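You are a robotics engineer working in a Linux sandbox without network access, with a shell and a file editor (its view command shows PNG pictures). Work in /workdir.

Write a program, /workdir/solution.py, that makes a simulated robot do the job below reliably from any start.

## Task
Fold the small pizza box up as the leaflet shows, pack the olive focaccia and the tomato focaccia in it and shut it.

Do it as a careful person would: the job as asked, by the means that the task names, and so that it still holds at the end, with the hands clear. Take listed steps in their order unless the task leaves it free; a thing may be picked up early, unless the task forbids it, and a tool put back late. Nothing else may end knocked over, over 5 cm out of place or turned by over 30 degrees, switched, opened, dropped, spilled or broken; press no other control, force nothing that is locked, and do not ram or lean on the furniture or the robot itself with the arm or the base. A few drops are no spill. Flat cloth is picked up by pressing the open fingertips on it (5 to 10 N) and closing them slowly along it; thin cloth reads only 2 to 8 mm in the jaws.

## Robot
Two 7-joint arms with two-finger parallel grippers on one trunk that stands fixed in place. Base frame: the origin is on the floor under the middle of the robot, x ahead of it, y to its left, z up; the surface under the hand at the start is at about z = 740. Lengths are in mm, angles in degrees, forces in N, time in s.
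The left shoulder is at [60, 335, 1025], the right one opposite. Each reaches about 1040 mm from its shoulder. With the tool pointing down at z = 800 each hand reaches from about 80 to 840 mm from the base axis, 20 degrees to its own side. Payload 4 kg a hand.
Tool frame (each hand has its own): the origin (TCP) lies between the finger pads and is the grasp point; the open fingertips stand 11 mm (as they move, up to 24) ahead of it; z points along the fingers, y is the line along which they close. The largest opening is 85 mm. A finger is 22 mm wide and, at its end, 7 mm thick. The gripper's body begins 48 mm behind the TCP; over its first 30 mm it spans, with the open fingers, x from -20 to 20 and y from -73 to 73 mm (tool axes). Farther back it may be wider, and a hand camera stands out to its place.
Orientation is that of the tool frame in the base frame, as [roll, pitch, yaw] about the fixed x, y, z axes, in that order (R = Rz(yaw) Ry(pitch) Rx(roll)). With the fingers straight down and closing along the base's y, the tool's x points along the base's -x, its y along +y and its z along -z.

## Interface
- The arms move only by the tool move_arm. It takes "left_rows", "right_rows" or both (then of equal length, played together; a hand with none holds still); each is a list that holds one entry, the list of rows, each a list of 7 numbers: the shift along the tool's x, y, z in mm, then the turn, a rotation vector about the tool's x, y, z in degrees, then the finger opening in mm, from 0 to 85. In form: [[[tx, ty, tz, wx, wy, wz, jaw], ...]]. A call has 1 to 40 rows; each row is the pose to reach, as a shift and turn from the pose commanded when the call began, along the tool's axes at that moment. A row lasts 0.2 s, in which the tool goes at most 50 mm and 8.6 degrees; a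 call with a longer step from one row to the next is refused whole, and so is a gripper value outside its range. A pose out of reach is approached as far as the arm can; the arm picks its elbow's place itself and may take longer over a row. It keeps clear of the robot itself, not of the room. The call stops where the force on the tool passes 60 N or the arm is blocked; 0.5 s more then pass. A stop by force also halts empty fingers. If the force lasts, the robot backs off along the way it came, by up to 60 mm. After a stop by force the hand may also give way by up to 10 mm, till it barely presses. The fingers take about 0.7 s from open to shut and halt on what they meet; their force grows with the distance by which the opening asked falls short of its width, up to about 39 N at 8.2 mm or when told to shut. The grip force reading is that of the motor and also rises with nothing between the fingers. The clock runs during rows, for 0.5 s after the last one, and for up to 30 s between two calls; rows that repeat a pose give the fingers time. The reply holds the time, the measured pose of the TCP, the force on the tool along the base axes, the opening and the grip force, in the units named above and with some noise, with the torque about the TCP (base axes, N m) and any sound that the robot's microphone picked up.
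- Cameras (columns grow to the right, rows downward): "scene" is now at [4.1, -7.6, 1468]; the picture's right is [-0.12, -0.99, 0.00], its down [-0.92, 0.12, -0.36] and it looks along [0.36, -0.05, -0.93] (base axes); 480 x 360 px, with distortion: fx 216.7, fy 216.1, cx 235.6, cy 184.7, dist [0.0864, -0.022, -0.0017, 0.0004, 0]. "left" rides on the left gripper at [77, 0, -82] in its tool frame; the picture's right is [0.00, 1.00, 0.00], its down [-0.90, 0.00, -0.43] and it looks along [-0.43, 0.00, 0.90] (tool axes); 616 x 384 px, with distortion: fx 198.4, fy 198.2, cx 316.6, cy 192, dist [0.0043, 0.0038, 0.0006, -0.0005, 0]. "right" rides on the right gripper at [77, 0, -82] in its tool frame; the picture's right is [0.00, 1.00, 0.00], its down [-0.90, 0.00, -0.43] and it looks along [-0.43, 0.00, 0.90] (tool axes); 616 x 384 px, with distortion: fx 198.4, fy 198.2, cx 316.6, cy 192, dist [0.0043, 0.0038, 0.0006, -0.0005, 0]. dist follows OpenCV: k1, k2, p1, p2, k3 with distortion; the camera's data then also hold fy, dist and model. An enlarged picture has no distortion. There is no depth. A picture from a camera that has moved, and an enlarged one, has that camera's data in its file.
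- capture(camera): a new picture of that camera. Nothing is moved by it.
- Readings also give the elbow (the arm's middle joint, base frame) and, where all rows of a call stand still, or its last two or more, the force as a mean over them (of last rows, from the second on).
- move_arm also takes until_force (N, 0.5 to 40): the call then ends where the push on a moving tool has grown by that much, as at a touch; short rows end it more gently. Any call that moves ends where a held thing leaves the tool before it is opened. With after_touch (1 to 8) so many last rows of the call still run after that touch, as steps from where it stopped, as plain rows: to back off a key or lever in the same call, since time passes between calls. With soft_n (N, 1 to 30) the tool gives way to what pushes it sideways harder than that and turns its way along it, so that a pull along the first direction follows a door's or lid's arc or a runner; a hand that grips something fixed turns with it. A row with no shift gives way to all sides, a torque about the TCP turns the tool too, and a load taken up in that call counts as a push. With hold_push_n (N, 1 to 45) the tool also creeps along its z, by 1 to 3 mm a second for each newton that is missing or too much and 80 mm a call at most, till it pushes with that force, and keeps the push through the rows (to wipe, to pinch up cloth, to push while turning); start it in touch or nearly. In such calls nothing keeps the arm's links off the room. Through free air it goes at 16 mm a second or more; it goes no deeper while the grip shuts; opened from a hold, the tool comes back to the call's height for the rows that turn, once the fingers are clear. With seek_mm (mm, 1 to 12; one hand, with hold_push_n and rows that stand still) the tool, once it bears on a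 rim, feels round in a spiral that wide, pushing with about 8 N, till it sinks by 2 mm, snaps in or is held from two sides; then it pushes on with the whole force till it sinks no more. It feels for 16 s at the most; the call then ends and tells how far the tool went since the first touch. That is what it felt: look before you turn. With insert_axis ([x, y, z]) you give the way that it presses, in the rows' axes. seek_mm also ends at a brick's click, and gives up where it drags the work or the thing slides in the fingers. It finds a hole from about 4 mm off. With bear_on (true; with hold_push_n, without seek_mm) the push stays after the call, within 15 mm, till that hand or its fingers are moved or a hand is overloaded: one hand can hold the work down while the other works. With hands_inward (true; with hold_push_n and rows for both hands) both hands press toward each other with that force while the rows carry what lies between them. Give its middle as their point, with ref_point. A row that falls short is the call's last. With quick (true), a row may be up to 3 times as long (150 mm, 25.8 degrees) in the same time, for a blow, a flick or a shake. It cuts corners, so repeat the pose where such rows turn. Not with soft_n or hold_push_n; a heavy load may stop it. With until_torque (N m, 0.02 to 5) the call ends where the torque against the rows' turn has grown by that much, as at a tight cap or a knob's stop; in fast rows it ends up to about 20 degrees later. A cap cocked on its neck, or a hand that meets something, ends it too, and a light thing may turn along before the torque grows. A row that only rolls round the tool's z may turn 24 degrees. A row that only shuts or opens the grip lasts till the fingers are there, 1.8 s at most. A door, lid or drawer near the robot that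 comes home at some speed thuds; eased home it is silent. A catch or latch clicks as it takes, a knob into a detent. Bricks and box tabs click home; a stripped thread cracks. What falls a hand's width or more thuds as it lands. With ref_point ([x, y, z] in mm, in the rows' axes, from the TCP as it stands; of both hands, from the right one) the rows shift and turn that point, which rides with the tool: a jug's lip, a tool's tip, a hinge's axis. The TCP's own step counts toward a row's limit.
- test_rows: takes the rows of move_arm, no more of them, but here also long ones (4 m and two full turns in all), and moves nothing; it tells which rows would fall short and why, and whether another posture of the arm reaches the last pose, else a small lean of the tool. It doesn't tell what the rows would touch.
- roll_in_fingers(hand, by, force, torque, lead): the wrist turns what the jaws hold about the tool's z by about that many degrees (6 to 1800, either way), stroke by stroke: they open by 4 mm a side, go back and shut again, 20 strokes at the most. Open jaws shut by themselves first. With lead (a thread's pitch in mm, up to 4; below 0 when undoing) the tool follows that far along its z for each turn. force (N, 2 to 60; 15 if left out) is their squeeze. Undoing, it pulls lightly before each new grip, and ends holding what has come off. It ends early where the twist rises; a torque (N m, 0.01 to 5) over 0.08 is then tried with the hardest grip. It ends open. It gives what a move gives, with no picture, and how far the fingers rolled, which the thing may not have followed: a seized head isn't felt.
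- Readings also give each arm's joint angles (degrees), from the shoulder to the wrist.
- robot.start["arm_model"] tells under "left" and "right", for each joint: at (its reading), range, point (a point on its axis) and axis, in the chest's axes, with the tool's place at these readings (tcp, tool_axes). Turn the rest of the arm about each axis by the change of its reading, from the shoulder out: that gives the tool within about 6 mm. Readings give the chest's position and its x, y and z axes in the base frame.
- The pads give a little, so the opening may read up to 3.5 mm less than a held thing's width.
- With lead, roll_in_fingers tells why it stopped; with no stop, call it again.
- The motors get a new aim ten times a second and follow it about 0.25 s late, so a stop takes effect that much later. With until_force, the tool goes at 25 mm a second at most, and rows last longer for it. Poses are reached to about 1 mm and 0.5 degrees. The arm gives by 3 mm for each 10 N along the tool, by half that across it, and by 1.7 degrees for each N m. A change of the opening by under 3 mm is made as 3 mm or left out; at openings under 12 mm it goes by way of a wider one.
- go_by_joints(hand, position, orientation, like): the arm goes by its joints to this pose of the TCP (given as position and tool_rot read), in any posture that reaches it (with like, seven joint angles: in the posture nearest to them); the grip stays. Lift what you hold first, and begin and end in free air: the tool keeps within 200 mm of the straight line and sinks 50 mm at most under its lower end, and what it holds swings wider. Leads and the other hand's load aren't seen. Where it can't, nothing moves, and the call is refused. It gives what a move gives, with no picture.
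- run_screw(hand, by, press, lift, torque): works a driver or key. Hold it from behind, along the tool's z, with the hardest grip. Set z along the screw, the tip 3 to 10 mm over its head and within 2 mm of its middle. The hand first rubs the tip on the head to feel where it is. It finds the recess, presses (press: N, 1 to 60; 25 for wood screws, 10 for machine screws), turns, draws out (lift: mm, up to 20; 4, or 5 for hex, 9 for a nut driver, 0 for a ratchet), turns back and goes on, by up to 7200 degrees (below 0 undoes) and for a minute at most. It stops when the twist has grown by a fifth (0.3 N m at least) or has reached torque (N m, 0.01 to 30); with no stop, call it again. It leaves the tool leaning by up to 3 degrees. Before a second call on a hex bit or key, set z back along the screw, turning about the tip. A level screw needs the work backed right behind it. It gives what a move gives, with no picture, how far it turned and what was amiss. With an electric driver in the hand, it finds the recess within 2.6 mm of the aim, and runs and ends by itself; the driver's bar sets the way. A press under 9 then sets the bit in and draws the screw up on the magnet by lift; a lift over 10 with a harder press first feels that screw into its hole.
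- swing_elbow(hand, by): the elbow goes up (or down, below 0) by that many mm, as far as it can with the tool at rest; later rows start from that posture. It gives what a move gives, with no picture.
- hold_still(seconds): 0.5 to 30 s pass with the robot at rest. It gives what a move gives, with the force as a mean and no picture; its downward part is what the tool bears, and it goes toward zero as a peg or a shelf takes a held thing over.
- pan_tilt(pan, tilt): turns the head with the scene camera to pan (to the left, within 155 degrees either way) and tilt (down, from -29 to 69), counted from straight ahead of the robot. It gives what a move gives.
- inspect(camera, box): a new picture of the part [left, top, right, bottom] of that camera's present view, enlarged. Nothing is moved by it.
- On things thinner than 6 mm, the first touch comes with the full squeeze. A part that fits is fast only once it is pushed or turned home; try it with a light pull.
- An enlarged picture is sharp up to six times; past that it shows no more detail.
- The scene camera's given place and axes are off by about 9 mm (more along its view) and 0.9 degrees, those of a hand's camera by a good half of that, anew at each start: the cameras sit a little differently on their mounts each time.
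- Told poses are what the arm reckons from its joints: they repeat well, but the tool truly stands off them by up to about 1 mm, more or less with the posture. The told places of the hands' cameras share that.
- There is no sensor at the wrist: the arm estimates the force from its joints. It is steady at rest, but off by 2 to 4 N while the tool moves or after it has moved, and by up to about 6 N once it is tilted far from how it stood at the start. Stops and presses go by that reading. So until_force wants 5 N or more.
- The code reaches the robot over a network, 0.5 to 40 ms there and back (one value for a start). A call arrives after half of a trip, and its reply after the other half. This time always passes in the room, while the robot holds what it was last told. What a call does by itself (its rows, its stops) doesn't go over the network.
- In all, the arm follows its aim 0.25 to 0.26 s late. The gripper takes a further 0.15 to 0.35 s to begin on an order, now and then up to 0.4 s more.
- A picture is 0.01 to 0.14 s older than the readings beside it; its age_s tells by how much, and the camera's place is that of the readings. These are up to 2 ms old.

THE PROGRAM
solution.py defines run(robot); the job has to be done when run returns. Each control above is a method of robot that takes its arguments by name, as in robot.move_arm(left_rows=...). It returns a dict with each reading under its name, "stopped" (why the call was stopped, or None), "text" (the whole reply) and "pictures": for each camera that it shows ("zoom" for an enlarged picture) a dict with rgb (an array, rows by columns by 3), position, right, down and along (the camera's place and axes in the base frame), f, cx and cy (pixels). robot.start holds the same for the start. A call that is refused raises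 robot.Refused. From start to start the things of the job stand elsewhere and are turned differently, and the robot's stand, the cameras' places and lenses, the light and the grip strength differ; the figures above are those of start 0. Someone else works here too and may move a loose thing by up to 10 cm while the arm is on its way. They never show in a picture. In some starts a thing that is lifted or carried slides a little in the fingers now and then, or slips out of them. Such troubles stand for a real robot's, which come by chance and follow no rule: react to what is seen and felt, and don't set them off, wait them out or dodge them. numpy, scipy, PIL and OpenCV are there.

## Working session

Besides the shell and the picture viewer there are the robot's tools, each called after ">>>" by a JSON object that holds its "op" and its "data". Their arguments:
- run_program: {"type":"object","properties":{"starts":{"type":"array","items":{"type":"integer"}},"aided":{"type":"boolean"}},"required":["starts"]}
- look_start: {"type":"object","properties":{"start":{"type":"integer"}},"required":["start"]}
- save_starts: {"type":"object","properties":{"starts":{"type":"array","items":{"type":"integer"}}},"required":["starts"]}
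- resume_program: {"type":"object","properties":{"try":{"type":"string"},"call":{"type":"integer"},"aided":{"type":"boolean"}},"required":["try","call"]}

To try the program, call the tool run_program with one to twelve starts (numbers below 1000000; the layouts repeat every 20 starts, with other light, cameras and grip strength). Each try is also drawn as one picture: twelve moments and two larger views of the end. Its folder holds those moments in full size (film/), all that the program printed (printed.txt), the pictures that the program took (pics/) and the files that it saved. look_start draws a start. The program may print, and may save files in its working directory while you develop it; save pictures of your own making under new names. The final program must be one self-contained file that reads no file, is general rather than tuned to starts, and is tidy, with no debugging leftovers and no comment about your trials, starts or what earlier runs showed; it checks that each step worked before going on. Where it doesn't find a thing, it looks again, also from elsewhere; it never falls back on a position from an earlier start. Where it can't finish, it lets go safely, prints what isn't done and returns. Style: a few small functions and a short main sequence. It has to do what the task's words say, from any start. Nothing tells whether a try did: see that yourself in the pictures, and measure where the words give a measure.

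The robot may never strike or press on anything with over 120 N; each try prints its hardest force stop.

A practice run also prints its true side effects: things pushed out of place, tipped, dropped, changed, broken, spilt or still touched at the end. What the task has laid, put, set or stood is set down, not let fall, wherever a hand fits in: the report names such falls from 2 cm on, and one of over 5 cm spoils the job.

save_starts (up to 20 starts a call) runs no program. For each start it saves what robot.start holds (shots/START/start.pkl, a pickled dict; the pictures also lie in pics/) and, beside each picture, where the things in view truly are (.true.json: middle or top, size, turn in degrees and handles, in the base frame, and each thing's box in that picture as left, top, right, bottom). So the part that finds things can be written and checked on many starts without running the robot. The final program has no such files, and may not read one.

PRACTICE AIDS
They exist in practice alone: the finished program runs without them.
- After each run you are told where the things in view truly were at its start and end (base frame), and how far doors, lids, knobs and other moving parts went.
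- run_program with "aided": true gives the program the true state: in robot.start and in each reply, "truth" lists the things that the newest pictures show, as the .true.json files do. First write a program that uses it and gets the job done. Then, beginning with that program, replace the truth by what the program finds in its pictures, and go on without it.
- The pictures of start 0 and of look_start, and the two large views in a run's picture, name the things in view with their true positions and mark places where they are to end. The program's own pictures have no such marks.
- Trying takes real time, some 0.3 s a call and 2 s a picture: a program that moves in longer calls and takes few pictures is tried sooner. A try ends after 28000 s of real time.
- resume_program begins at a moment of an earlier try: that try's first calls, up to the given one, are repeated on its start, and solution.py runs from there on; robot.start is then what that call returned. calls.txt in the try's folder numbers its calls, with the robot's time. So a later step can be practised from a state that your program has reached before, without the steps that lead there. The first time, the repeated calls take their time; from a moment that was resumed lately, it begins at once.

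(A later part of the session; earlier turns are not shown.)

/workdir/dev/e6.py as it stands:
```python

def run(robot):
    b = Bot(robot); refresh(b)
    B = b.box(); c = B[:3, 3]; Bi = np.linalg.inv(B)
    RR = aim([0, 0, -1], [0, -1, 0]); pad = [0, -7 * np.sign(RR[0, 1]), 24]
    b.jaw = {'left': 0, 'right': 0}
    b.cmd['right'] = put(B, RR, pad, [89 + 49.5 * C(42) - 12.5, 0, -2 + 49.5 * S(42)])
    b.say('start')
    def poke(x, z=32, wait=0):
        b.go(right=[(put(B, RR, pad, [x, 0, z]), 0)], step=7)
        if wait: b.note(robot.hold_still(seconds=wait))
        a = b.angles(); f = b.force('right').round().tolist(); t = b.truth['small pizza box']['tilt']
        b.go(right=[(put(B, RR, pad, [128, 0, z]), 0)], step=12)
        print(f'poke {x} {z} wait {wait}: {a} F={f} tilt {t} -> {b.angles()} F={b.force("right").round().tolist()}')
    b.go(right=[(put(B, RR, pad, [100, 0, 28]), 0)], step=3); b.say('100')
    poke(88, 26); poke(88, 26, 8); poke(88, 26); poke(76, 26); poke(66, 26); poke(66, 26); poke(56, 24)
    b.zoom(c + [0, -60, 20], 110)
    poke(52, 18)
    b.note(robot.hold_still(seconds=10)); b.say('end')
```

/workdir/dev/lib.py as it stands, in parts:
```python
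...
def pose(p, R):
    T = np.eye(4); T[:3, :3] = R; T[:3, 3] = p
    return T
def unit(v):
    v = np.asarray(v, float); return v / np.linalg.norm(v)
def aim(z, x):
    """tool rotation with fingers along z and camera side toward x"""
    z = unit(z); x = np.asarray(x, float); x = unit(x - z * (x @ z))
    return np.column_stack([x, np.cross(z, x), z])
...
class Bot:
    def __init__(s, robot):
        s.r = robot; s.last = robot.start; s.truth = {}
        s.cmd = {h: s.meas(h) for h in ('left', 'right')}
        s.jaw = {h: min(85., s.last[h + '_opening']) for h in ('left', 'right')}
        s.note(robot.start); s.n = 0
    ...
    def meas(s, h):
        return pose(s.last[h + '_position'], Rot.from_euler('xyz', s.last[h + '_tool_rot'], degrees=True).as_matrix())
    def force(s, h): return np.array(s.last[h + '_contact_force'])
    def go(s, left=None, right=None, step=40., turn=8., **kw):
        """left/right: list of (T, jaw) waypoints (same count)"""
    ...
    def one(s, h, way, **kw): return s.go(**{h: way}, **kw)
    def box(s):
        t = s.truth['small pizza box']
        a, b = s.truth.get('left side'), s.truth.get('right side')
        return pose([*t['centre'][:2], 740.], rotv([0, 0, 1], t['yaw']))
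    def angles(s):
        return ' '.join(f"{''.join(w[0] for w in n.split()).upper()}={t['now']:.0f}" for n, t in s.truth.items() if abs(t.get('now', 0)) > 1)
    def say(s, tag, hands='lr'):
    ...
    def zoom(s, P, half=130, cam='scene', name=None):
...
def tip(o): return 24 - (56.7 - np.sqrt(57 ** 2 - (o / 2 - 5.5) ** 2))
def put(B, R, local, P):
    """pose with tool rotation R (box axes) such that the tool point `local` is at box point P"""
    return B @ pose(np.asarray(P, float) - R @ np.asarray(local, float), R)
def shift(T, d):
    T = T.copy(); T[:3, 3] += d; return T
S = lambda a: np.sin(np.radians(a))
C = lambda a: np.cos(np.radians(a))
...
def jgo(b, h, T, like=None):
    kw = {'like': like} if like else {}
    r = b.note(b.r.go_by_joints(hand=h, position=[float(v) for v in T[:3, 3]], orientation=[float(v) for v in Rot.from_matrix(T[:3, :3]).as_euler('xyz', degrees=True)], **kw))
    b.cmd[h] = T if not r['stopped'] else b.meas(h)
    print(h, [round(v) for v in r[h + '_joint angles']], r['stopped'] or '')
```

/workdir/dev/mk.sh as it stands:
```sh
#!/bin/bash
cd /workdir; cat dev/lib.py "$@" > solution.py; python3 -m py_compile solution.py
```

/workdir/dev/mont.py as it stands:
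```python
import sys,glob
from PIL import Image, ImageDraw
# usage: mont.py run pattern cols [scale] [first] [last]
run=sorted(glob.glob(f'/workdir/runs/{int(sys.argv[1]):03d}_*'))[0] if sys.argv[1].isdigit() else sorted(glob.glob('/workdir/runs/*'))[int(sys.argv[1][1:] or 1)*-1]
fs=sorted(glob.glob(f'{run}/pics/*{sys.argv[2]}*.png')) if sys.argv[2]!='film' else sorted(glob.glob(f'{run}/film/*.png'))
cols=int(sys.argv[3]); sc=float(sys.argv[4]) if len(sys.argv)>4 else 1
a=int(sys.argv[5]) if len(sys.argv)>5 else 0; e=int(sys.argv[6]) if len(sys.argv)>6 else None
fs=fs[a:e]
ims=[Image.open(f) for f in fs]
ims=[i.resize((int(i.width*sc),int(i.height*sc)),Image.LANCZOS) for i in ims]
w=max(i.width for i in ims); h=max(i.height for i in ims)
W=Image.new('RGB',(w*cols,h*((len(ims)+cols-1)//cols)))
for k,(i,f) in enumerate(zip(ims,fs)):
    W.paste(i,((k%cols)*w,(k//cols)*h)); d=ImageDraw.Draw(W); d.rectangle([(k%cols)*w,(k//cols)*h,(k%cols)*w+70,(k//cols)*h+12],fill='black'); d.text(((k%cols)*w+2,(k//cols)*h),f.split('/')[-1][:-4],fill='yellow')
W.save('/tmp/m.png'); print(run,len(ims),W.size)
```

>>> {"op": "resume_program", "data": {"try": "010_start8", "call": 14, "aided": true}}

```text
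start 8: the program crashed; ended at 26 s after 1 calls; force stops 0; side effects: pizza is still touched; pizza right side is still touched; picture: runs/012_start8/film.png
truly, at the start (base frame, mm): small pizza box middle [515.0, 166.0, 741.0], turned -92.0 degrees; olive focaccia middle [566.0, -148.0, 758.0], turned 90.0 degrees; small pizza box inside top [517.0, 166.0, 743.0], turned -92.0 degrees; tomato focaccia middle [562.0, -64.0, 758.0], turned 94.0 degrees; focaccia board middle [564.0, -106.0, 744.0], turned 92.0 degrees; small pizza box left side middle [519.0, 280.0, 741.0], turned to 0.0 degrees (shut 90.0, open 0.0); small pizza box left front ear middle [412.0, 283.0, 741.0], turned to -0.0 degrees (shut 90.0, open 0.0); small pizza box front wall middle [409.0, 170.0, 741.0], turned to -0.0 degrees (shut 90.0, open 0.0); small pizza box wall top middle [381.0, 171.0, 741.0], turned to -0.0 degrees (shut 90.0, open 0.0); small pizza box left back ear middle [625.0, 276.0, 741.0], turned to 0.0 degrees (shut 90.0, open 0.0); small pizza box back wall middle [622.0, 162.0, 741.0], turned to -0.0 degrees (shut 90.0, open 0.0); small pizza box inner wall middle [354.0, 172.0, 741.0], turned to 0.0 degrees (shut 90.0, open 0.0); small pizza box right side middle [511.0, 52.0, 741.0], turned to 0.0 degrees (shut 90.0, open 0.0); small pizza box right front ear middle [404.0, 56.0, 741.0], turned to -0.0 degrees (shut 90.0, open 0.0); small pizza box right back ear middle [617.0, 49.0, 741.0], turned to 0.0 degrees (shut 90.0, open 0.0); small yellow t-shirt middle [698.0, -411.0, 772.0], its own corners (two of the hem, then the upper outer ends) [[619.0, -415.0, 741.0], [691.0, -407.0, 741.0], [747.0, -509.0, 741.0], [643.0, -334.0, 741.0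]], the middle of its top edge [782.0, -434.0, 745.0], 21% lying open
truly, at the end (base frame, mm): small pizza box middle [516.0, 167.0, 741.0], turned -92.0 degrees; olive focaccia middle [566.0, -148.0, 758.0], turned 90.0 degrees; small pizza box inside top [518.0, 167.0, 743.0], turned -92.0 degrees; tomato focaccia middle [562.0, -64.0, 758.0], turned 94.0 degrees; small pizza box right side middle [512.0, 60.0, 758.0], turned to 41.4 degrees (shut 90.0, open 0.0); small pizza box front wall middle [410.0, 170.0, 741.0], turned to -0.0 degrees (shut 90.0, open 0.0); small pizza box back wall middle [622.0, 163.0, 741.0], turned to 0.0 degrees (shut 90.0, open 0.0); small pizza box right back ear middle [618.0, 56.0, 758.0], turned to 0.0 degrees (shut 90.0, open 0.0); small pizza box left side middle [520.0, 281.0, 741.0], turned to 0.0 degrees (shut 90.0, open 0.0); small pizza box right front ear middle [405.0, 63.0, 758.0], turned to 0.0 degrees (shut 90.0, open 0.0); small pizza box wall top middle [382.0, 171.0, 742.0], turned to -0.0 degrees (shut 90.0, open 0.0); small pizza box left front ear middle [412.0, 284.0, 742.0], turned to 0.0 degrees (shut 90.0, open 0.0); small pizza box left back ear middle [625.0, 277.0, 741.0], turned to 0.0 degrees (shut 90.0, open 0.0); focaccia board middle [564.0, -106.0, 744.0], turned 92.0 degrees; small pizza box inner wall middle [354.0, 172.0, 742.0], turned to -0.0 degrees (shut 90.0, open 0.0); small pizza box lid middle [723.0, 160.0, 742.0], turned to -0.0 degrees (shut 90.0, open 0.0)
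truly, parts that move: small pizza box left side turns from 90 (shut) to 0 (open) degrees: 0 at the start, 0 to 0 on the way, 0 at the end; small pizza box left front ear turns from 90 (shut) to 0 (open) degrees: -0 at the start, -0 to -0 on the way, 0 at the end; small pizza box front wall turns from 90 (shut) to 0 (open) degrees: -0 at the start, -0 to -0 on the way, -0 at the end; small pizza box wall top turns from 90 (shut) to 0 (open) degrees: -0 at the start, -0 to -0 on the way, -0 at the end; small pizza box left back ear turns from 90 (shut) to 0 (open) degrees: 0 at the start, 0 to 0 on the way, 0 at the end; small pizza box back wall turns from 90 (shut) to 0 (open) degrees: -0 at the start, -0 to -0 on the way, 0 at the end; small pizza box inner wall turns from 90 (shut) to 0 (open) degrees: 0 at the start, 0 to 0 on the way, -0 at the end; small pizza box right side turns from 90 (shut) to 0 (open) degrees: 0 at the start, 0 to 41.4 on the way, 41.4 at the end
Traceback (most recent call last):
  File "solution.py", line 123, in run
    b.say('start')
    ~~~~~^^^^^^^^^
  File "solution.py", line 84, in say
    e = s.meas(h)[:3, 3] - s.cmd[h][:3, 3]
        ~~~~~~^^^
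  File "solution.py", line 31, in meas
    return pose(s.last[h + '_position'], Rot.from_euler('xyz', s.last[h + '_tool_rot'], degrees=True).as_matrix())
                ~~~~~~^^^^^^^^^^^^^^^^^
KeyError: 'left_position'
```

```bash
cd /workdir; sed -i 's/^        s.last = r$/        s.last = {**s.last, **r}/' dev/lib.py; dev/mk.sh dev/e6.py
```

```text
(no output)
```

>>> {"op": "resume_program", "data": {"try": "010_start8", "call": 14, "aided": true}}

```text
start 8: the program ran to its end; ended at 76 s after 22 calls; force stops 0; side effects: pizza is still touched; picture: runs/013_start8/film.png
truly, at the start (base frame, mm): small pizza box middle [515.0, 166.0, 741.0], turned -92.0 degrees; olive focaccia middle [566.0, -148.0, 758.0], turned 90.0 degrees; small pizza box inside top [517.0, 166.0, 743.0], turned -92.0 degrees; tomato focaccia middle [562.0, -64.0, 758.0], turned 94.0 degrees; focaccia board middle [564.0, -106.0, 744.0], turned 92.0 degrees; small pizza box left side middle [519.0, 280.0, 741.0], turned to 0.0 degrees (shut 90.0, open 0.0); small pizza box left front ear middle [412.0, 283.0, 741.0], turned to -0.0 degrees (shut 90.0, open 0.0); small pizza box front wall middle [409.0, 170.0, 741.0], turned to -0.0 degrees (shut 90.0, open 0.0); small pizza box wall top middle [381.0, 171.0, 741.0], turned to -0.0 degrees (shut 90.0, open 0.0); small pizza box left back ear middle [625.0, 276.0, 741.0], turned to 0.0 degrees (shut 90.0, open 0.0); small pizza box back wall middle [622.0, 162.0, 741.0], turned to -0.0 degrees (shut 90.0, open 0.0); small pizza box inner wall middle [354.0, 172.0, 741.0], turned to 0.0 degrees (shut 90.0, open 0.0); small pizza box right side middle [511.0, 52.0, 741.0], turned to 0.0 degrees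 (shut 90.0, open 0.0); small pizza box right front ear middle [404.0, 56.0, 741.0], turned to -0.0 degrees (shut 90.0, open 0.0); small pizza box right back ear middle [617.0, 49.0, 741.0], turned to 0.0 degrees (shut 90.0, open 0.0); small yellow t-shirt middle [698.0, -411.0, 772.0], its own corners (two of the hem, then the upper outer ends) [[619.0, -415.0, 741.0], [691.0, -407.0, 741.0], [747.0, -509.0, 741.0], [643.0, -334.0, 741.0]], the middle of its top edge [782.0, -434.0, 745.0], 21% lying open
truly, at the end (base frame, mm): small pizza box middle [519.0, 170.0, 741.0], turned -92.0 degrees; olive focaccia middle [566.0, -148.0, 758.0], turned 90.0 degrees; small pizza box inside top [521.0, 170.0, 743.0], turned -92.0 degrees; tomato focaccia middle [562.0, -64.0, 758.0], turned 94.0 degrees; small pizza box right side middle [516.0, 74.0, 765.0], turned to 75.0 degrees (shut 90.0, open 0.0); small pizza box front wall middle [413.0, 173.0, 742.0], turned to 0.0 degrees (shut 90.0, open 0.0); small pizza box back wall middle [625.0, 166.0, 742.0], turned to 0.0 degrees (shut 90.0, open 0.0); small pizza box right front ear middle [408.0, 78.0, 765.0], turned to -0.6 degrees (shut 90.0, open 0.0); small pizza box left side middle [523.0, 283.0, 742.0], turned to 0.0 degrees (shut 90.0, open 0.0); small pizza box right back ear middle [621.0, 71.0, 765.0], turned to -0.7 degrees (shut 90.0, open 0.0); small pizza box wall top middle [385.0, 174.0, 742.0], turned to -0.0 degrees (shut 90.0, open 0.0); focaccia board middle [564.0, -106.0, 744.0], turned 92.0 degrees; small pizza box left front ear middle [415.0, 287.0, 742.0], turned to -0.0 degrees (shut 90.0, open 0.0); small pizza box left back ear middle [628.0, 280.0, 742.0], turned to 0.0 degrees (shut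 90.0, open 0.0); small pizza box inner wall middle [357.0, 175.0, 742.0], turned to -0.0 degrees (shut 90.0, open 0.0); small pizza box lid middle [726.0, 163.0, 742.0], turned to -0.0 degrees (shut 90.0, open 0.0)
truly, parts that move: small pizza box left side turns from 90 (shut) to 0 (open) degrees: 0 at the start, 0 to 0 on the way, 0 at the end; small pizza box left front ear turns from 90 (shut) to 0 (open) degrees: -0 at the start, -0 to -0 on the way, -0 at the end; small pizza box front wall turns from 90 (shut) to 0 (open) degrees: -0 at the start, -0 to -0 on the way, 0 at the end; small pizza box wall top turns from 90 (shut) to 0 (open) degrees: -0 at the start, -0 to -0 on the way, -0 at the end; small pizza box left back ear turns from 90 (shut) to 0 (open) degrees: 0 at the start, 0 to 0 on the way, 0 at the end; small pizza box back wall turns from 90 (shut) to 0 (open) degrees: -0 at the start, -0 to -0 on the way, 0 at the end; small pizza box inner wall turns from 90 (shut) to 0 (open) degrees: 0 at the start, 0 to 0 on the way, -0 at the end; small pizza box right side turns from 90 (shut) to 0 (open) degrees: 0 at the start, 0 to 140.7 on the way, 75 at the end
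[start] [516,167,741],-92,0 RS=41 |l F=[-5,6,26] |r F=[-4,-13,6] e=[0,-9,0]
     TEXT ['taken']
[100] [517,169,741],-92,0 RS=55 |l F=[-5,7,25] e=[1,2,0] |r F=[-8,-20,23] e=[1,-12,10]
poke 88 26 wait 0: RS=94 F=[-4.0, -1.0, 26.0] tilt 0 -> RS=36 F=[-2.0, 1.0, -0.0]
poke 88 26 wait 8: RS=92 F=[-7.0, -3.0, 26.0] tilt 0 -> RS=40 F=[-2.0, 0.0, 1.0]
poke 88 26 wait 0: RS=101 F=[-5.0, 2.0, 22.0] tilt 0 -> RS=42 F=[-2.0, 0.0, -0.0]
poke 76 26 wait 0: RS=117 F=[-2.0, 4.0, 16.0] tilt 0 -> RS=44 F=[-2.0, 1.0, 0.0]
poke 66 26 wait 0: RS=128 F=[-2.0, -3.0, 1.0] tilt 0 -> RS=64 F=[-2.0, 0.0, 0.0]
poke 66 26 wait 0: RS=128 F=[-1.0, -4.0, 1.0] tilt 0 -> RS=66 F=[-1.0, 1.0, 0.0]
poke 56 24 wait 0: RS=137 RBE=-4 RFE=-4 F=[-3.0, -10.0, 2.0] tilt 0 -> RS=71 F=[-2.0, 0.0, -0.0]
poke 52 18 wait 0: RS=141 RBE=-11 RFE=-11 F=[-3.0, -16.0, 6.0] tilt 0 -> RS=75 F=[-1.0, -0.0, -0.0]
[end] [519,170,741],-92,0 RS=75 |l F=[-4,6,25] e=[3,2,0] |r F=[-1,0,0] e=[-2,-1,0]
```

```bash
cd /workdir
cat > dev/e7.py <<'EOF'

def run(robot):
    b = Bot(robot)
    B = b.box(); c = B[:3, 3]; Bi = np.linalg.inv(B)
    RL = aim([S(30), 0, -C(30)], [0, -1, 0])
    b.go(left=[(pose([430, 120, 960], aim([0, -1, -.6], [0, -.6, 1])), 30)])
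    b.zoom([430, 130, 970], 60)
    b.go(left=[(None, 0)] * 4)
    b.zoom([430, 150, 980], 90)
    b.go(left=[(put(B, RL, [0, 0, 24], [-35, 0, 100]), 0), (put(B, RL, [0, 0, 24], [-35, 0, 15]), 0)])
    b.go(left=[(put(B, RL, [0, 0, 24], [-35, 0, -9]), 0)], step=6)
    b.say('hold')
    def trial(tilt, pre, zp, vin, arcs):
        B = b.box(); Bi = np.linalg.inv(B)
        RR = aim([-S(tilt), 0, -C(tilt)], [0, -1, 0]); pad = [0, np.sign(RR[0, 1]) * 42.5, 11]
        b.go(right=[(put(B, RR, pad, [146, 0, 30]), 85), (put(B, RR, pad, [146, 0, 6]), 85)], step=20)
        b.go(right=[(put(B, RR, pad, [146, 0, zp]), 85)], step=4)
        def st():
            p = Bi @ b.meas('right') @ [*pad, 1]; t = b.truth['right side']; f = b.force('right')
            return f"{p[0]:.1f}/{p[2]:.1f} RS={t['now']:.1f} gap={p[2] - 49.5 * S(t['now']):.1f} F={-f[1]:.0f},{f[2]:.0f};"
        log = [st()]
        b.go(right=[(put(B, RR, pad, [138.5 - pre, 0, zp]), 85)], step=vin); log.append(st())
        def at(a, r=49.5): return (put(B, RR, pad, [89 + r * C(a) - pre, 0, zp + r * S(a)]), 85)
        for aa in arcs:
            b.go(right=[at(a) for a in aa]); log.append(st())
        b.go(right=[(shift(b.cmd['right'], [0, -25, 0]), 85)], step=10)
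        print(tilt, pre, zp, vin, len(arcs[0]), ' '.join(log), b.angles(), b.truth['small pizza box']['centre'])
    trial(3, 12, -2, 6, [(4, 8, 12, 17)])
    trial(3, 12, -2, 3, [(2, 4, 6, 8, 10, 12, 14, 17)])
    trial(3, 7, -2, 3, [(4, 8, 12, 17)])
    trial(3, 16, -2, 3, [(4, 8, 12, 17)])
    trial(7, 12, -2, 3, [(4, 8, 12, 17)])
    trial(3, 12, -4, 3, [(4, 8, 12, 19)])
    trial(3, 12, -2, 3, [(17,)])
EOF
dev/mk.sh dev/e7.py
```

```text
(no output)
```

>>> {"op": "run_program", "data": {"starts": [8], "aided": true}}

```text
start 8: the program ran to its end; ended at 58 s after 42 calls; force stops 0; side effects: pizza is still touched; picture: runs/014_start8/film.png
truly, at the start (base frame, mm): small pizza box middle [515.0, 166.0, 741.0], turned -92.0 degrees; olive focaccia middle [566.0, -148.0, 758.0], turned 90.0 degrees; small pizza box inside top [517.0, 166.0, 743.0], turned -92.0 degrees; tomato focaccia middle [562.0, -64.0, 758.0], turned 94.0 degrees; focaccia board middle [564.0, -106.0, 744.0], turned 92.0 degrees; small pizza box left side middle [519.0, 280.0, 741.0], turned to 0.0 degrees (shut 90.0, open 0.0); small pizza box left front ear middle [412.0, 283.0, 741.0], turned to -0.0 degrees (shut 90.0, open 0.0); small pizza box front wall middle [409.0, 170.0, 741.0], turned to -0.0 degrees (shut 90.0, open 0.0); small pizza box wall top middle [381.0, 171.0, 741.0], turned to -0.0 degrees (shut 90.0, open 0.0); small pizza box left back ear middle [625.0, 276.0, 741.0], turned to 0.0 degrees (shut 90.0, open 0.0); small pizza box back wall middle [622.0, 162.0, 741.0], turned to -0.0 degrees (shut 90.0, open 0.0); small pizza box inner wall middle [354.0, 172.0, 741.0], turned to 0.0 degrees (shut 90.0, open 0.0); small pizza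 box right side middle [511.0, 52.0, 741.0], turned to 0.0 degrees (shut 90.0, open 0.0); small pizza box right front ear middle [404.0, 56.0, 741.0], turned to -0.0 degrees (shut 90.0, open 0.0); small pizza box right back ear middle [617.0, 49.0, 741.0], turned to 0.0 degrees (shut 90.0, open 0.0); small yellow t-shirt middle [698.0, -411.0, 772.0], its own corners (two of the hem, then the upper outer ends) [[619.0, -415.0, 741.0], [691.0, -407.0, 741.0], [747.0, -509.0, 741.0], [643.0, -334.0, 741.0]], the middle of its top edge [782.0, -434.0, 745.0], 21% lying open
truly, at the end (base frame, mm): small pizza box middle [519.0, 171.0, 741.0], turned -91.0 degrees; olive focaccia middle [566.0, -148.0, 758.0], turned 90.0 degrees; small pizza box inside top [520.0, 171.0, 743.0], turned -91.0 degrees; tomato focaccia middle [562.0, -64.0, 758.0], turned 94.0 degrees; small pizza box right side middle [516.0, 57.0, 742.0], turned to 0.0 degrees (shut 90.0, open 0.0); small pizza box left side middle [522.0, 284.0, 742.0], turned to 0.0 degrees (shut 90.0, open 0.0); small pizza box right back ear middle [622.0, 55.0, 742.0], turned to 0.0 degrees (shut 90.0, open 0.0); small pizza box right front ear middle [409.0, 60.0, 742.0], turned to 0.0 degrees (shut 90.0, open 0.0); small pizza box front wall middle [412.0, 173.0, 742.0], turned to 0.0 degrees (shut 90.0, open 0.0); small pizza box back wall middle [625.0, 168.0, 741.0], turned to 0.0 degrees (shut 90.0, open 0.0); small pizza box left back ear middle [627.0, 281.0, 742.0], turned to 0.0 degrees (shut 90.0, open 0.0); small pizza box left front ear middle [414.0, 287.0, 742.0], turned to 0.0 degrees (shut 90.0, open 0.0); small pizza box wall top middle [385.0, 174.0, 742.0], turned to -0.0 degrees (shut 90.0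, open 0.0); small pizza box inner wall middle [357.0, 175.0, 742.0], turned to -0.0 degrees (shut 90.0, open 0.0); focaccia board middle [564.0, -106.0, 744.0], turned 92.0 degrees; small pizza box right lid wing middle [727.0, 62.0, 742.0], turned to 0.0 degrees (shut 90.0, open 0.0)
truly, parts that move: small pizza box left side turns from 90 (shut) to 0 (open) degrees: 0 at the start, 0 to 0 on the way, 0 at the end; small pizza box left front ear turns from 90 (shut) to 0 (open) degrees: -0 at the start, -0 to -0 on the way, 0 at the end; small pizza box front wall turns from 90 (shut) to 0 (open) degrees: -0 at the start, -0 to -0 on the way, 0 at the end; small pizza box wall top turns from 90 (shut) to 0 (open) degrees: -0 at the start, -0 to -0 on the way, -0 at the end; small pizza box left back ear turns from 90 (shut) to 0 (open) degrees: 0 at the start, 0 to 0 on the way, 0 at the end; small pizza box back wall turns from 90 (shut) to 0 (open) degrees: -0 at the start, -0 to -0 on the way, 0 at the end; small pizza box inner wall turns from 90 (shut) to 0 (open) degrees: 0 at the start, 0 to 0 on the way, -0 at the end; small pizza box right side turns from 90 (shut) to 0 (open) degrees: 0 at the start, 0 to 11.6 on the way, 0 at the end
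[hold] [515,166,741],-92,0  |l F=[-7,3,26] e=[0,1,12] |r F=[0,0,0]
3 12 -2 6 4 146.4/-0.5 RS=0.0 gap=-0.5 F=1,1; 135.5/-0.6 RS=-0.0 gap=-0.6 F=14,5; 134.2/9.0 RS=11.6 gap=-1.0 F=12,-2;  [516.0, 168.0, 741.0]
3 12 -2 3 8 145.9/-0.6 RS=0.1 gap=-0.7 F=-0,3; 137.4/-0.8 RS=-0.0 gap=-0.8 F=18,9; 135.6/9.0 RS=11.5 gap=-0.9 F=15,-0;  [517.0, 168.0, 741.0]
3 7 -2 3 4 146.4/-0.5 RS=0.1 gap=-0.6 F=-0,4; 137.1/-0.5 RS=0.0 gap=-0.5 F=7,5; 136.0/9.0 RS=11.4 gap=-0.8 F=9,-1;  [517.0, 168.0, 741.0]
3 16 -2 3 4 146.3/-0.6 RS=0.1 gap=-0.6 F=0,4; 134.9/-0.8 RS=-0.0 gap=-0.8 F=18,6; 133.6/8.5 RS=11.1 gap=-1.0 F=17,-2;  [518.0, 171.0, 741.0]
7 12 -2 3 4 146.3/-0.3 RS=0.1 gap=-0.4 F=0,5; 137.6/-0.6 RS=-0.0 gap=-0.6 F=16,8; 136.5/7.9 RS=9.7 gap=-0.5 F=16,0;  [518.0, 171.0, 741.0]
3 12 -4 3 4 146.4/-0.7 RS=0.0 gap=-0.7 F=0,7; 137.9/-0.9 RS=-0.0 gap=-0.9 F=17,10; 136.7/8.4 RS=10.8 gap=-0.9 F=16,-1;  [519.0, 171.0, 741.0]
3 12 -2 3 1 146.2/-0.6 RS=0.1 gap=-0.7 F=1,4; 137.9/-0.8 RS=-0.0 gap=-0.8 F=18,7; 136.5/8.7 RS=11.1 gap=-0.9 F=16,0;  [519.0, 171.0, 741.0]
```

```bash
cd /workdir; python3 dev/mont.py L zoom 2 1.5
```

```text
/workdir/runs/014_start8 2 (1440, 537)
```

View /tmp/m.png

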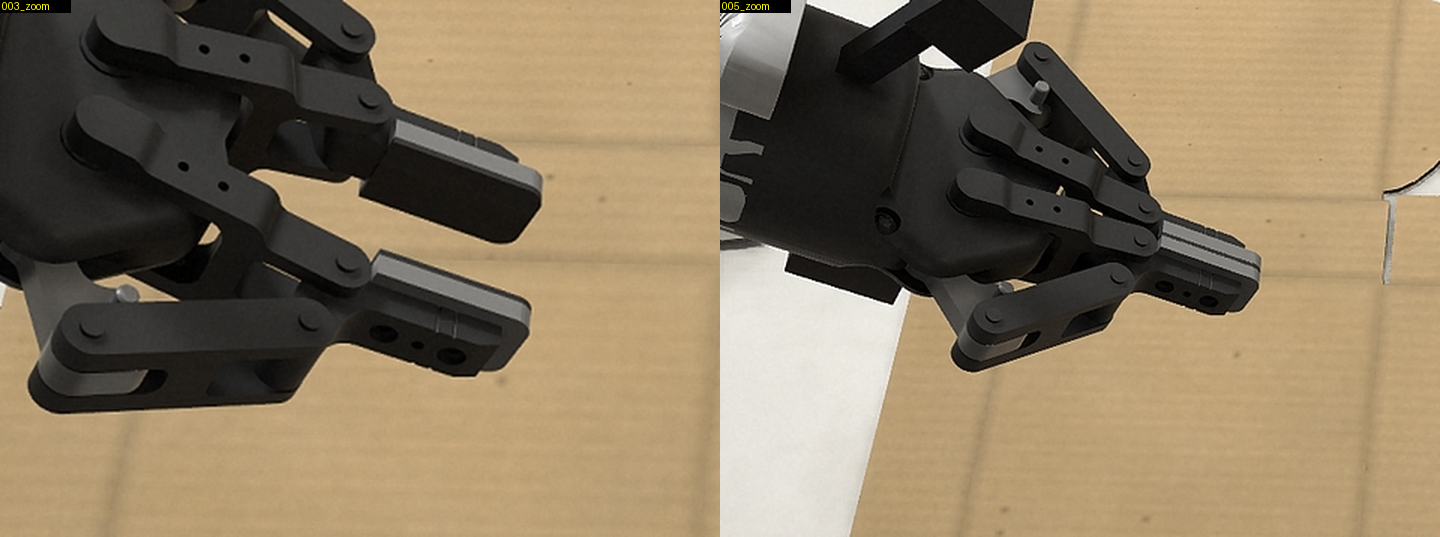

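```bash
cd /workdir
cat > dev/steps.py <<'EOF'

HAND = {1: 'right', -1: 'left'}
def lean(toward, deg, camera):
    """tool rotation (box axes): pointing down, its wrist leaning toward the direction `toward` (x, y)"""
    t = unit([*toward, 0])
    return aim(-t * S(deg) - np.array([0, 0, C(deg)]), [*camera, 0])
def pad(R, toward, jaw):
    """tool point: tip edge of the pad of the finger that lies toward (x, y)"""
    return np.array([0, np.sign(R[:2, 1] @ toward) * jaw / 2, tip(jaw)])
def pad_at(B, R, toward, jaw, P): return (put(B, R, pad(R, toward, jaw), P), jaw)
def tips_at(B, R, jaw, P): return (put(B, R, [0, 0, tip(jaw)], P), jaw)
SHOULDER = {'left': np.array([60, 335.]), 'right': np.array([60, -335.])}
def pressed(h, w, depth):
    T, jaw = w
    back = unit([*(SHOULDER[h] - T[:2, 3]), 0])
    return (shift(T, back * .25 * depth - [0, 0, depth]), jaw)
def rise(b, h, z=880):
    T = b.cmd[h].copy(); T[2, 3] = max(T[2, 3], z); return (T, None)

def side_hold(B, s, z):
    return tips_at(B, lean([-s, 0], 12, [-s, 0]), 85, [-s * 50, 0, z])
def hold(b, h, at, depth=10):
    b.one(h, [at(20)]); b.one(h, [at(6), pressed(h, at(5), depth)], step=7)

def fold_side(b, B, s):
    h, o = HAND[s], HAND[-s]
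    def W(x, z, t=3, jaw=85): return pad_at(B, lean([s, 0], t, [0, 1]), [s, 0], jaw, [s * x, 0, z])
    b.go(**{h: [rise(b, h), W(147, 120), W(147, 25)], o: [rise(b, o), side_hold(B, -(-s), 120), side_hold(B, s, 25)]})
    b.go(**{h: [W(147, 6), W(147, -2.5)], o: [side_hold(B, s, 6), pressed(o, side_hold(B, s, 5), 10)]}, step=7)
    b.say('down')
    b.one(h, [W(128.5, -2.5)], step=5)
    b.one(h, [W(89 + 49.5 * C(a) - 10, -2.5 + 49.5 * S(a)) for a in range(6, 61, 6)])
    b.say('lifted')
    b.one(h, [W(97, 38), W(88, 34, 6), W(76, 30, 14), W(63, 27, 22)], step=5)
    b.say('over')
    b.one(h, [W(80, 34, 22), W(112, 40, 22), W(125, 75, 22)], step=12)
    b.say('side')

def fold_ears(b, B, s, phi=68):
    h = HAND[s]
    u, n = np.array([s * C(phi), 0, S(phi)]), np.array([-s * S(phi), 0, C(phi)])
    R = lean([s, 0], 90 - phi, [0, 1])
    for e in (-1, 1):
        def W(out, inw, up): return tips_at(B, R, 0, np.array([s * 89, e * (78 + out), 1.5]) + n * inw + u * up)
        b.one(h, [W(40, -26, 75), W(40, -26, 24)], step=25)
        b.one(h, [W(38, 10, 24), W(20, 34, 24), W(-5, 38, 24), W(-27, 28, 24)], step=10)
        b.say('ear over', '')
        b.one(h, [W(-10, 38, 30), W(0, 40, 75)], step=15)
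        b.say('ear', '')
EOF
cat > dev/m1.py <<'EOF'

def run(robot):
    b = Bot(robot)
    B = b.box(); c = B[:3, 3]
    jgo(b, 'left', tips_at(B, lean([-1, 0], 12, [-1, 0]), 85, [-80, 0, 200])[0], [0, 30, 0, 90, 0, 60, -110])
    jgo(b, 'right', tips_at(B, lean([1, 0], 3, [0, 1]), 85, [150, 0, 200])[0], [0, 30, 0, 90, 0, 60, -30])
    b.zoom(c + [0, 0, 20], 170)
    fold_side(b, B, 1)
    fold_side(b, b.box(), -1)
    fold_ears(b, b.box(), -1)
    b.zoom(c + [0, 0, 20], 140)
    B = b.box()
    b.go(left=[rise(b, 'left'), side_hold(B, 1, 120), side_hold(B, 1, 25)], right=[rise(b, 'right'), tips_at(B, lean([1, 0], 22, [0, 1]), 0, [140, -118, 120])])
    b.one('left', [side_hold(B, 1, 6), pressed('left', side_hold(B, 1, 5), 6)], step=7)
    fold_ears(b, B, 1)
    b.go(left=[rise(b, 'left'), side_hold(B, 1, 200)], right=[rise(b, 'right'), tips_at(B, lean([1, 0], 22, [0, 1]), 0, [180, 0, 160])])
    b.zoom(c + [0, 0, 20], 140)
    b.say('end')
EOF
dev/mk.sh dev/steps.py dev/m1.py
```

```text
(no output)
```

>>> {"op": "run_program", "data": {"starts": [8], "aided": true}}

```text
start 8: the program ran to its end; ended at 89 s after 33 calls; force stops 0; side effects: none; picture: runs/015_start8/film.png
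truly, at the start (base frame, mm): small pizza box middle [515.0, 166.0, 741.0], turned -92.0 degrees; olive focaccia middle [566.0, -148.0, 758.0], turned 90.0 degrees; small pizza box inside top [517.0, 166.0, 743.0], turned -92.0 degrees; tomato focaccia middle [562.0, -64.0, 758.0], turned 94.0 degrees; focaccia board middle [564.0, -106.0, 744.0], turned 92.0 degrees; small pizza box left side middle [519.0, 280.0, 741.0], turned to 0.0 degrees (shut 90.0, open 0.0); small pizza box left front ear middle [412.0, 283.0, 741.0], turned to -0.0 degrees (shut 90.0, open 0.0); small pizza box front wall middle [409.0, 170.0, 741.0], turned to -0.0 degrees (shut 90.0, open 0.0); small pizza box wall top middle [381.0, 171.0, 741.0], turned to -0.0 degrees (shut 90.0, open 0.0); small pizza box left back ear middle [625.0, 276.0, 741.0], turned to 0.0 degrees (shut 90.0, open 0.0); small pizza box back wall middle [622.0, 162.0, 741.0], turned to -0.0 degrees (shut 90.0, open 0.0); small pizza box inner wall middle [354.0, 172.0, 741.0], turned to 0.0 degrees (shut 90.0, open 0.0); small pizza box right side middle [511.0, 52.0, 741.0], turned to 0.0 degrees (shut 90.0, open 0.0); small pizza box right front ear middle [404.0, 56.0, 741.0], turned to -0.0 degrees (shut 90.0, open 0.0); small pizza box right back ear middle [617.0, 49.0, 741.0], turned to 0.0 degrees (shut 90.0, open 0.0); small yellow t-shirt middle [698.0, -411.0, 772.0], its own corners (two of the hem, then the upper outer ends) [[619.0, -415.0, 741.0], [691.0, -407.0, 741.0], [747.0, -509.0, 741.0], [643.0, -334.0, 741.0]], the middle of its top edge [782.0, -434.0, 745.0], 21% lying open
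truly, at the end (base frame, mm): small pizza box middle [515.0, 165.0, 742.0], turned -92.0 degrees; olive focaccia middle [566.0, -148.0, 758.0], turned 90.0 degrees; small pizza box inside top [517.0, 165.0, 743.0], turned -92.0 degrees; tomato focaccia middle [562.0, -64.0, 758.0], turned 94.0 degrees; small pizza box right side middle [512.0, 52.0, 744.0], turned to 5.1 degrees (shut 90.0, open 0.0); focaccia board middle [564.0, -106.0, 744.0], turned 92.0 degrees; small pizza box left side middle [518.0, 279.0, 744.0], turned to 5.9 degrees (shut 90.0, open 0.0); small pizza box right back ear middle [618.0, 49.0, 744.0], turned to 0.0 degrees (shut 90.0, open 0.0); small pizza box right front ear middle [405.0, 55.0, 744.0], turned to 0.0 degrees (shut 90.0, open 0.0); small pizza box front wall middle [409.0, 168.0, 742.0], turned to 0.2 degrees (shut 90.0, open 0.0); small pizza box left back ear middle [624.0, 276.0, 744.0], turned to -0.0 degrees (shut 90.0, open 0.0); small pizza box left front ear middle [411.0, 282.0, 744.0], turned to -0.0 degrees (shut 90.0, open 0.0); small pizza box back wall middle [622.0, 163.0, 742.0], turned to -0.0 degrees (shut 90.0, open 0.0); small pizza box wall top middle [381.0, 169.0, 742.0], turned to -0.0 degrees (shut 90.0, open 0.0); small pizza box inner wall middle [354.0, 170.0, 742.0], turned to -0.0 degrees (shut 90.0, open 0.0); small pizza box right lid wing middle [723.0, 57.0, 742.0], turned to 0.1 degrees (shut 90.0, open 0.0)
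truly, parts that move: small pizza box left side turns from 90 (shut) to 0 (open) degrees: 0 at the start, 0 to 5.9 on the way, 5.9 at the end; small pizza box left front ear turns from 90 (shut) to 0 (open) degrees: -0 at the start, -0 to -0 on the way, -0 at the end; small pizza box front wall turns from 90 (shut) to 0 (open) degrees: -0 at the start, -0 to 0.2 on the way, 0.2 at the end; small pizza box wall top turns from 90 (shut) to 0 (open) degrees: -0 at the start, -0 to -0 on the way, -0 at the end; small pizza box left back ear turns from 90 (shut) to 0 (open) degrees: 0 at the start, 0 to 0 on the way, -0 at the end; small pizza box back wall turns from 90 (shut) to 0 (open) degrees: -0 at the start, -0 to -0 on the way, -0 at the end; small pizza box inner wall turns from 90 (shut) to 0 (open) degrees: 0 at the start, 0 to 0 on the way, -0 at the end; small pizza box right side turns from 90 (shut) to 0 (open) degrees: 0 at the start, 0 to 5.1 on the way, 5.1 at the end
left [-10, 28, -19, 92, -4, 61, -92] 
right [25, 40, -21, 70, 12, 71, -47] 
[down] [515,166,741],-92,0  |l F=[-4,0,21] e=[2,-1,10] |r F=[-2,0,2] e=[0,-1,2]
[lifted] [516,169,741],-92,0 RS=5 |l F=[-2,4,20] e=[2,1,10] |r F=[-1,-1,0]
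[over] [516,169,741],-92,0 RS=5 |l F=[-3,6,20] e=[3,2,10] |r F=[0,-6,-2] e=[2,-3,-1]
[side] [516,169,741],-92,0 RS=5 |l F=[-3,4,20] e=[2,1,10] |r F=[-1,0,-1]
[down] [516,168,741],-92,0 RS=5 |l F=[-2,1,7] e=[0,1,3] |r F=[-2,-1,13] e=[2,2,9]
[lifted] [516,165,741],-92,0 LS=6 RS=5 |l F=[0,1,-1] |r F=[-3,-5,14] e=[2,-1,9]
[over] [516,165,741],-92,0 LS=6 RS=5 |l F=[0,7,-3] e=[1,2,0] |r F=[-4,-7,15] e=[3,-1,9]
[side] [516,165,741],-92,0 LS=6 RS=5 |l F=[0,0,0] |r F=[-4,-4,15] e=[2,-1,9]
[ear over] [516,165,741],-92,0 LS=6 RS=5
[ear] [516,165,741],-92,0 LS=6 RS=5
[ear over] [516,166,741],-91,0 LS=6 RS=5
[ear] [516,166,741],-91,0 LS=6 RS=5
[ear over] [515,166,741],-92,0 LS=6 RS=5
[ear] [515,166,741],-92,0 LS=6 RS=5
[ear over] [515,165,741],-92,0 LS=6 RS=5
[ear] [515,165,741],-92,0 LS=6 RS=5
[end] [515,165,742],-92,0 LS=6 RS=5 |l F=[0,0,-2] |r F=[-2,0,1]
     TEXT ['5.20 times; it has an f, cx and cy of its own']
```

```bash
cd /workdir; python3 dev/mont.py L zoom 3; tail -4 $(ls -d runs/* | tail -1)/calls.txt
```

```text
/workdir/runs/015_start8 3 (1440, 358)
30 84.7 s move_arm
31 86.4 s move_arm
32 88.5 s move_arm
33 88.5 s inspect
```

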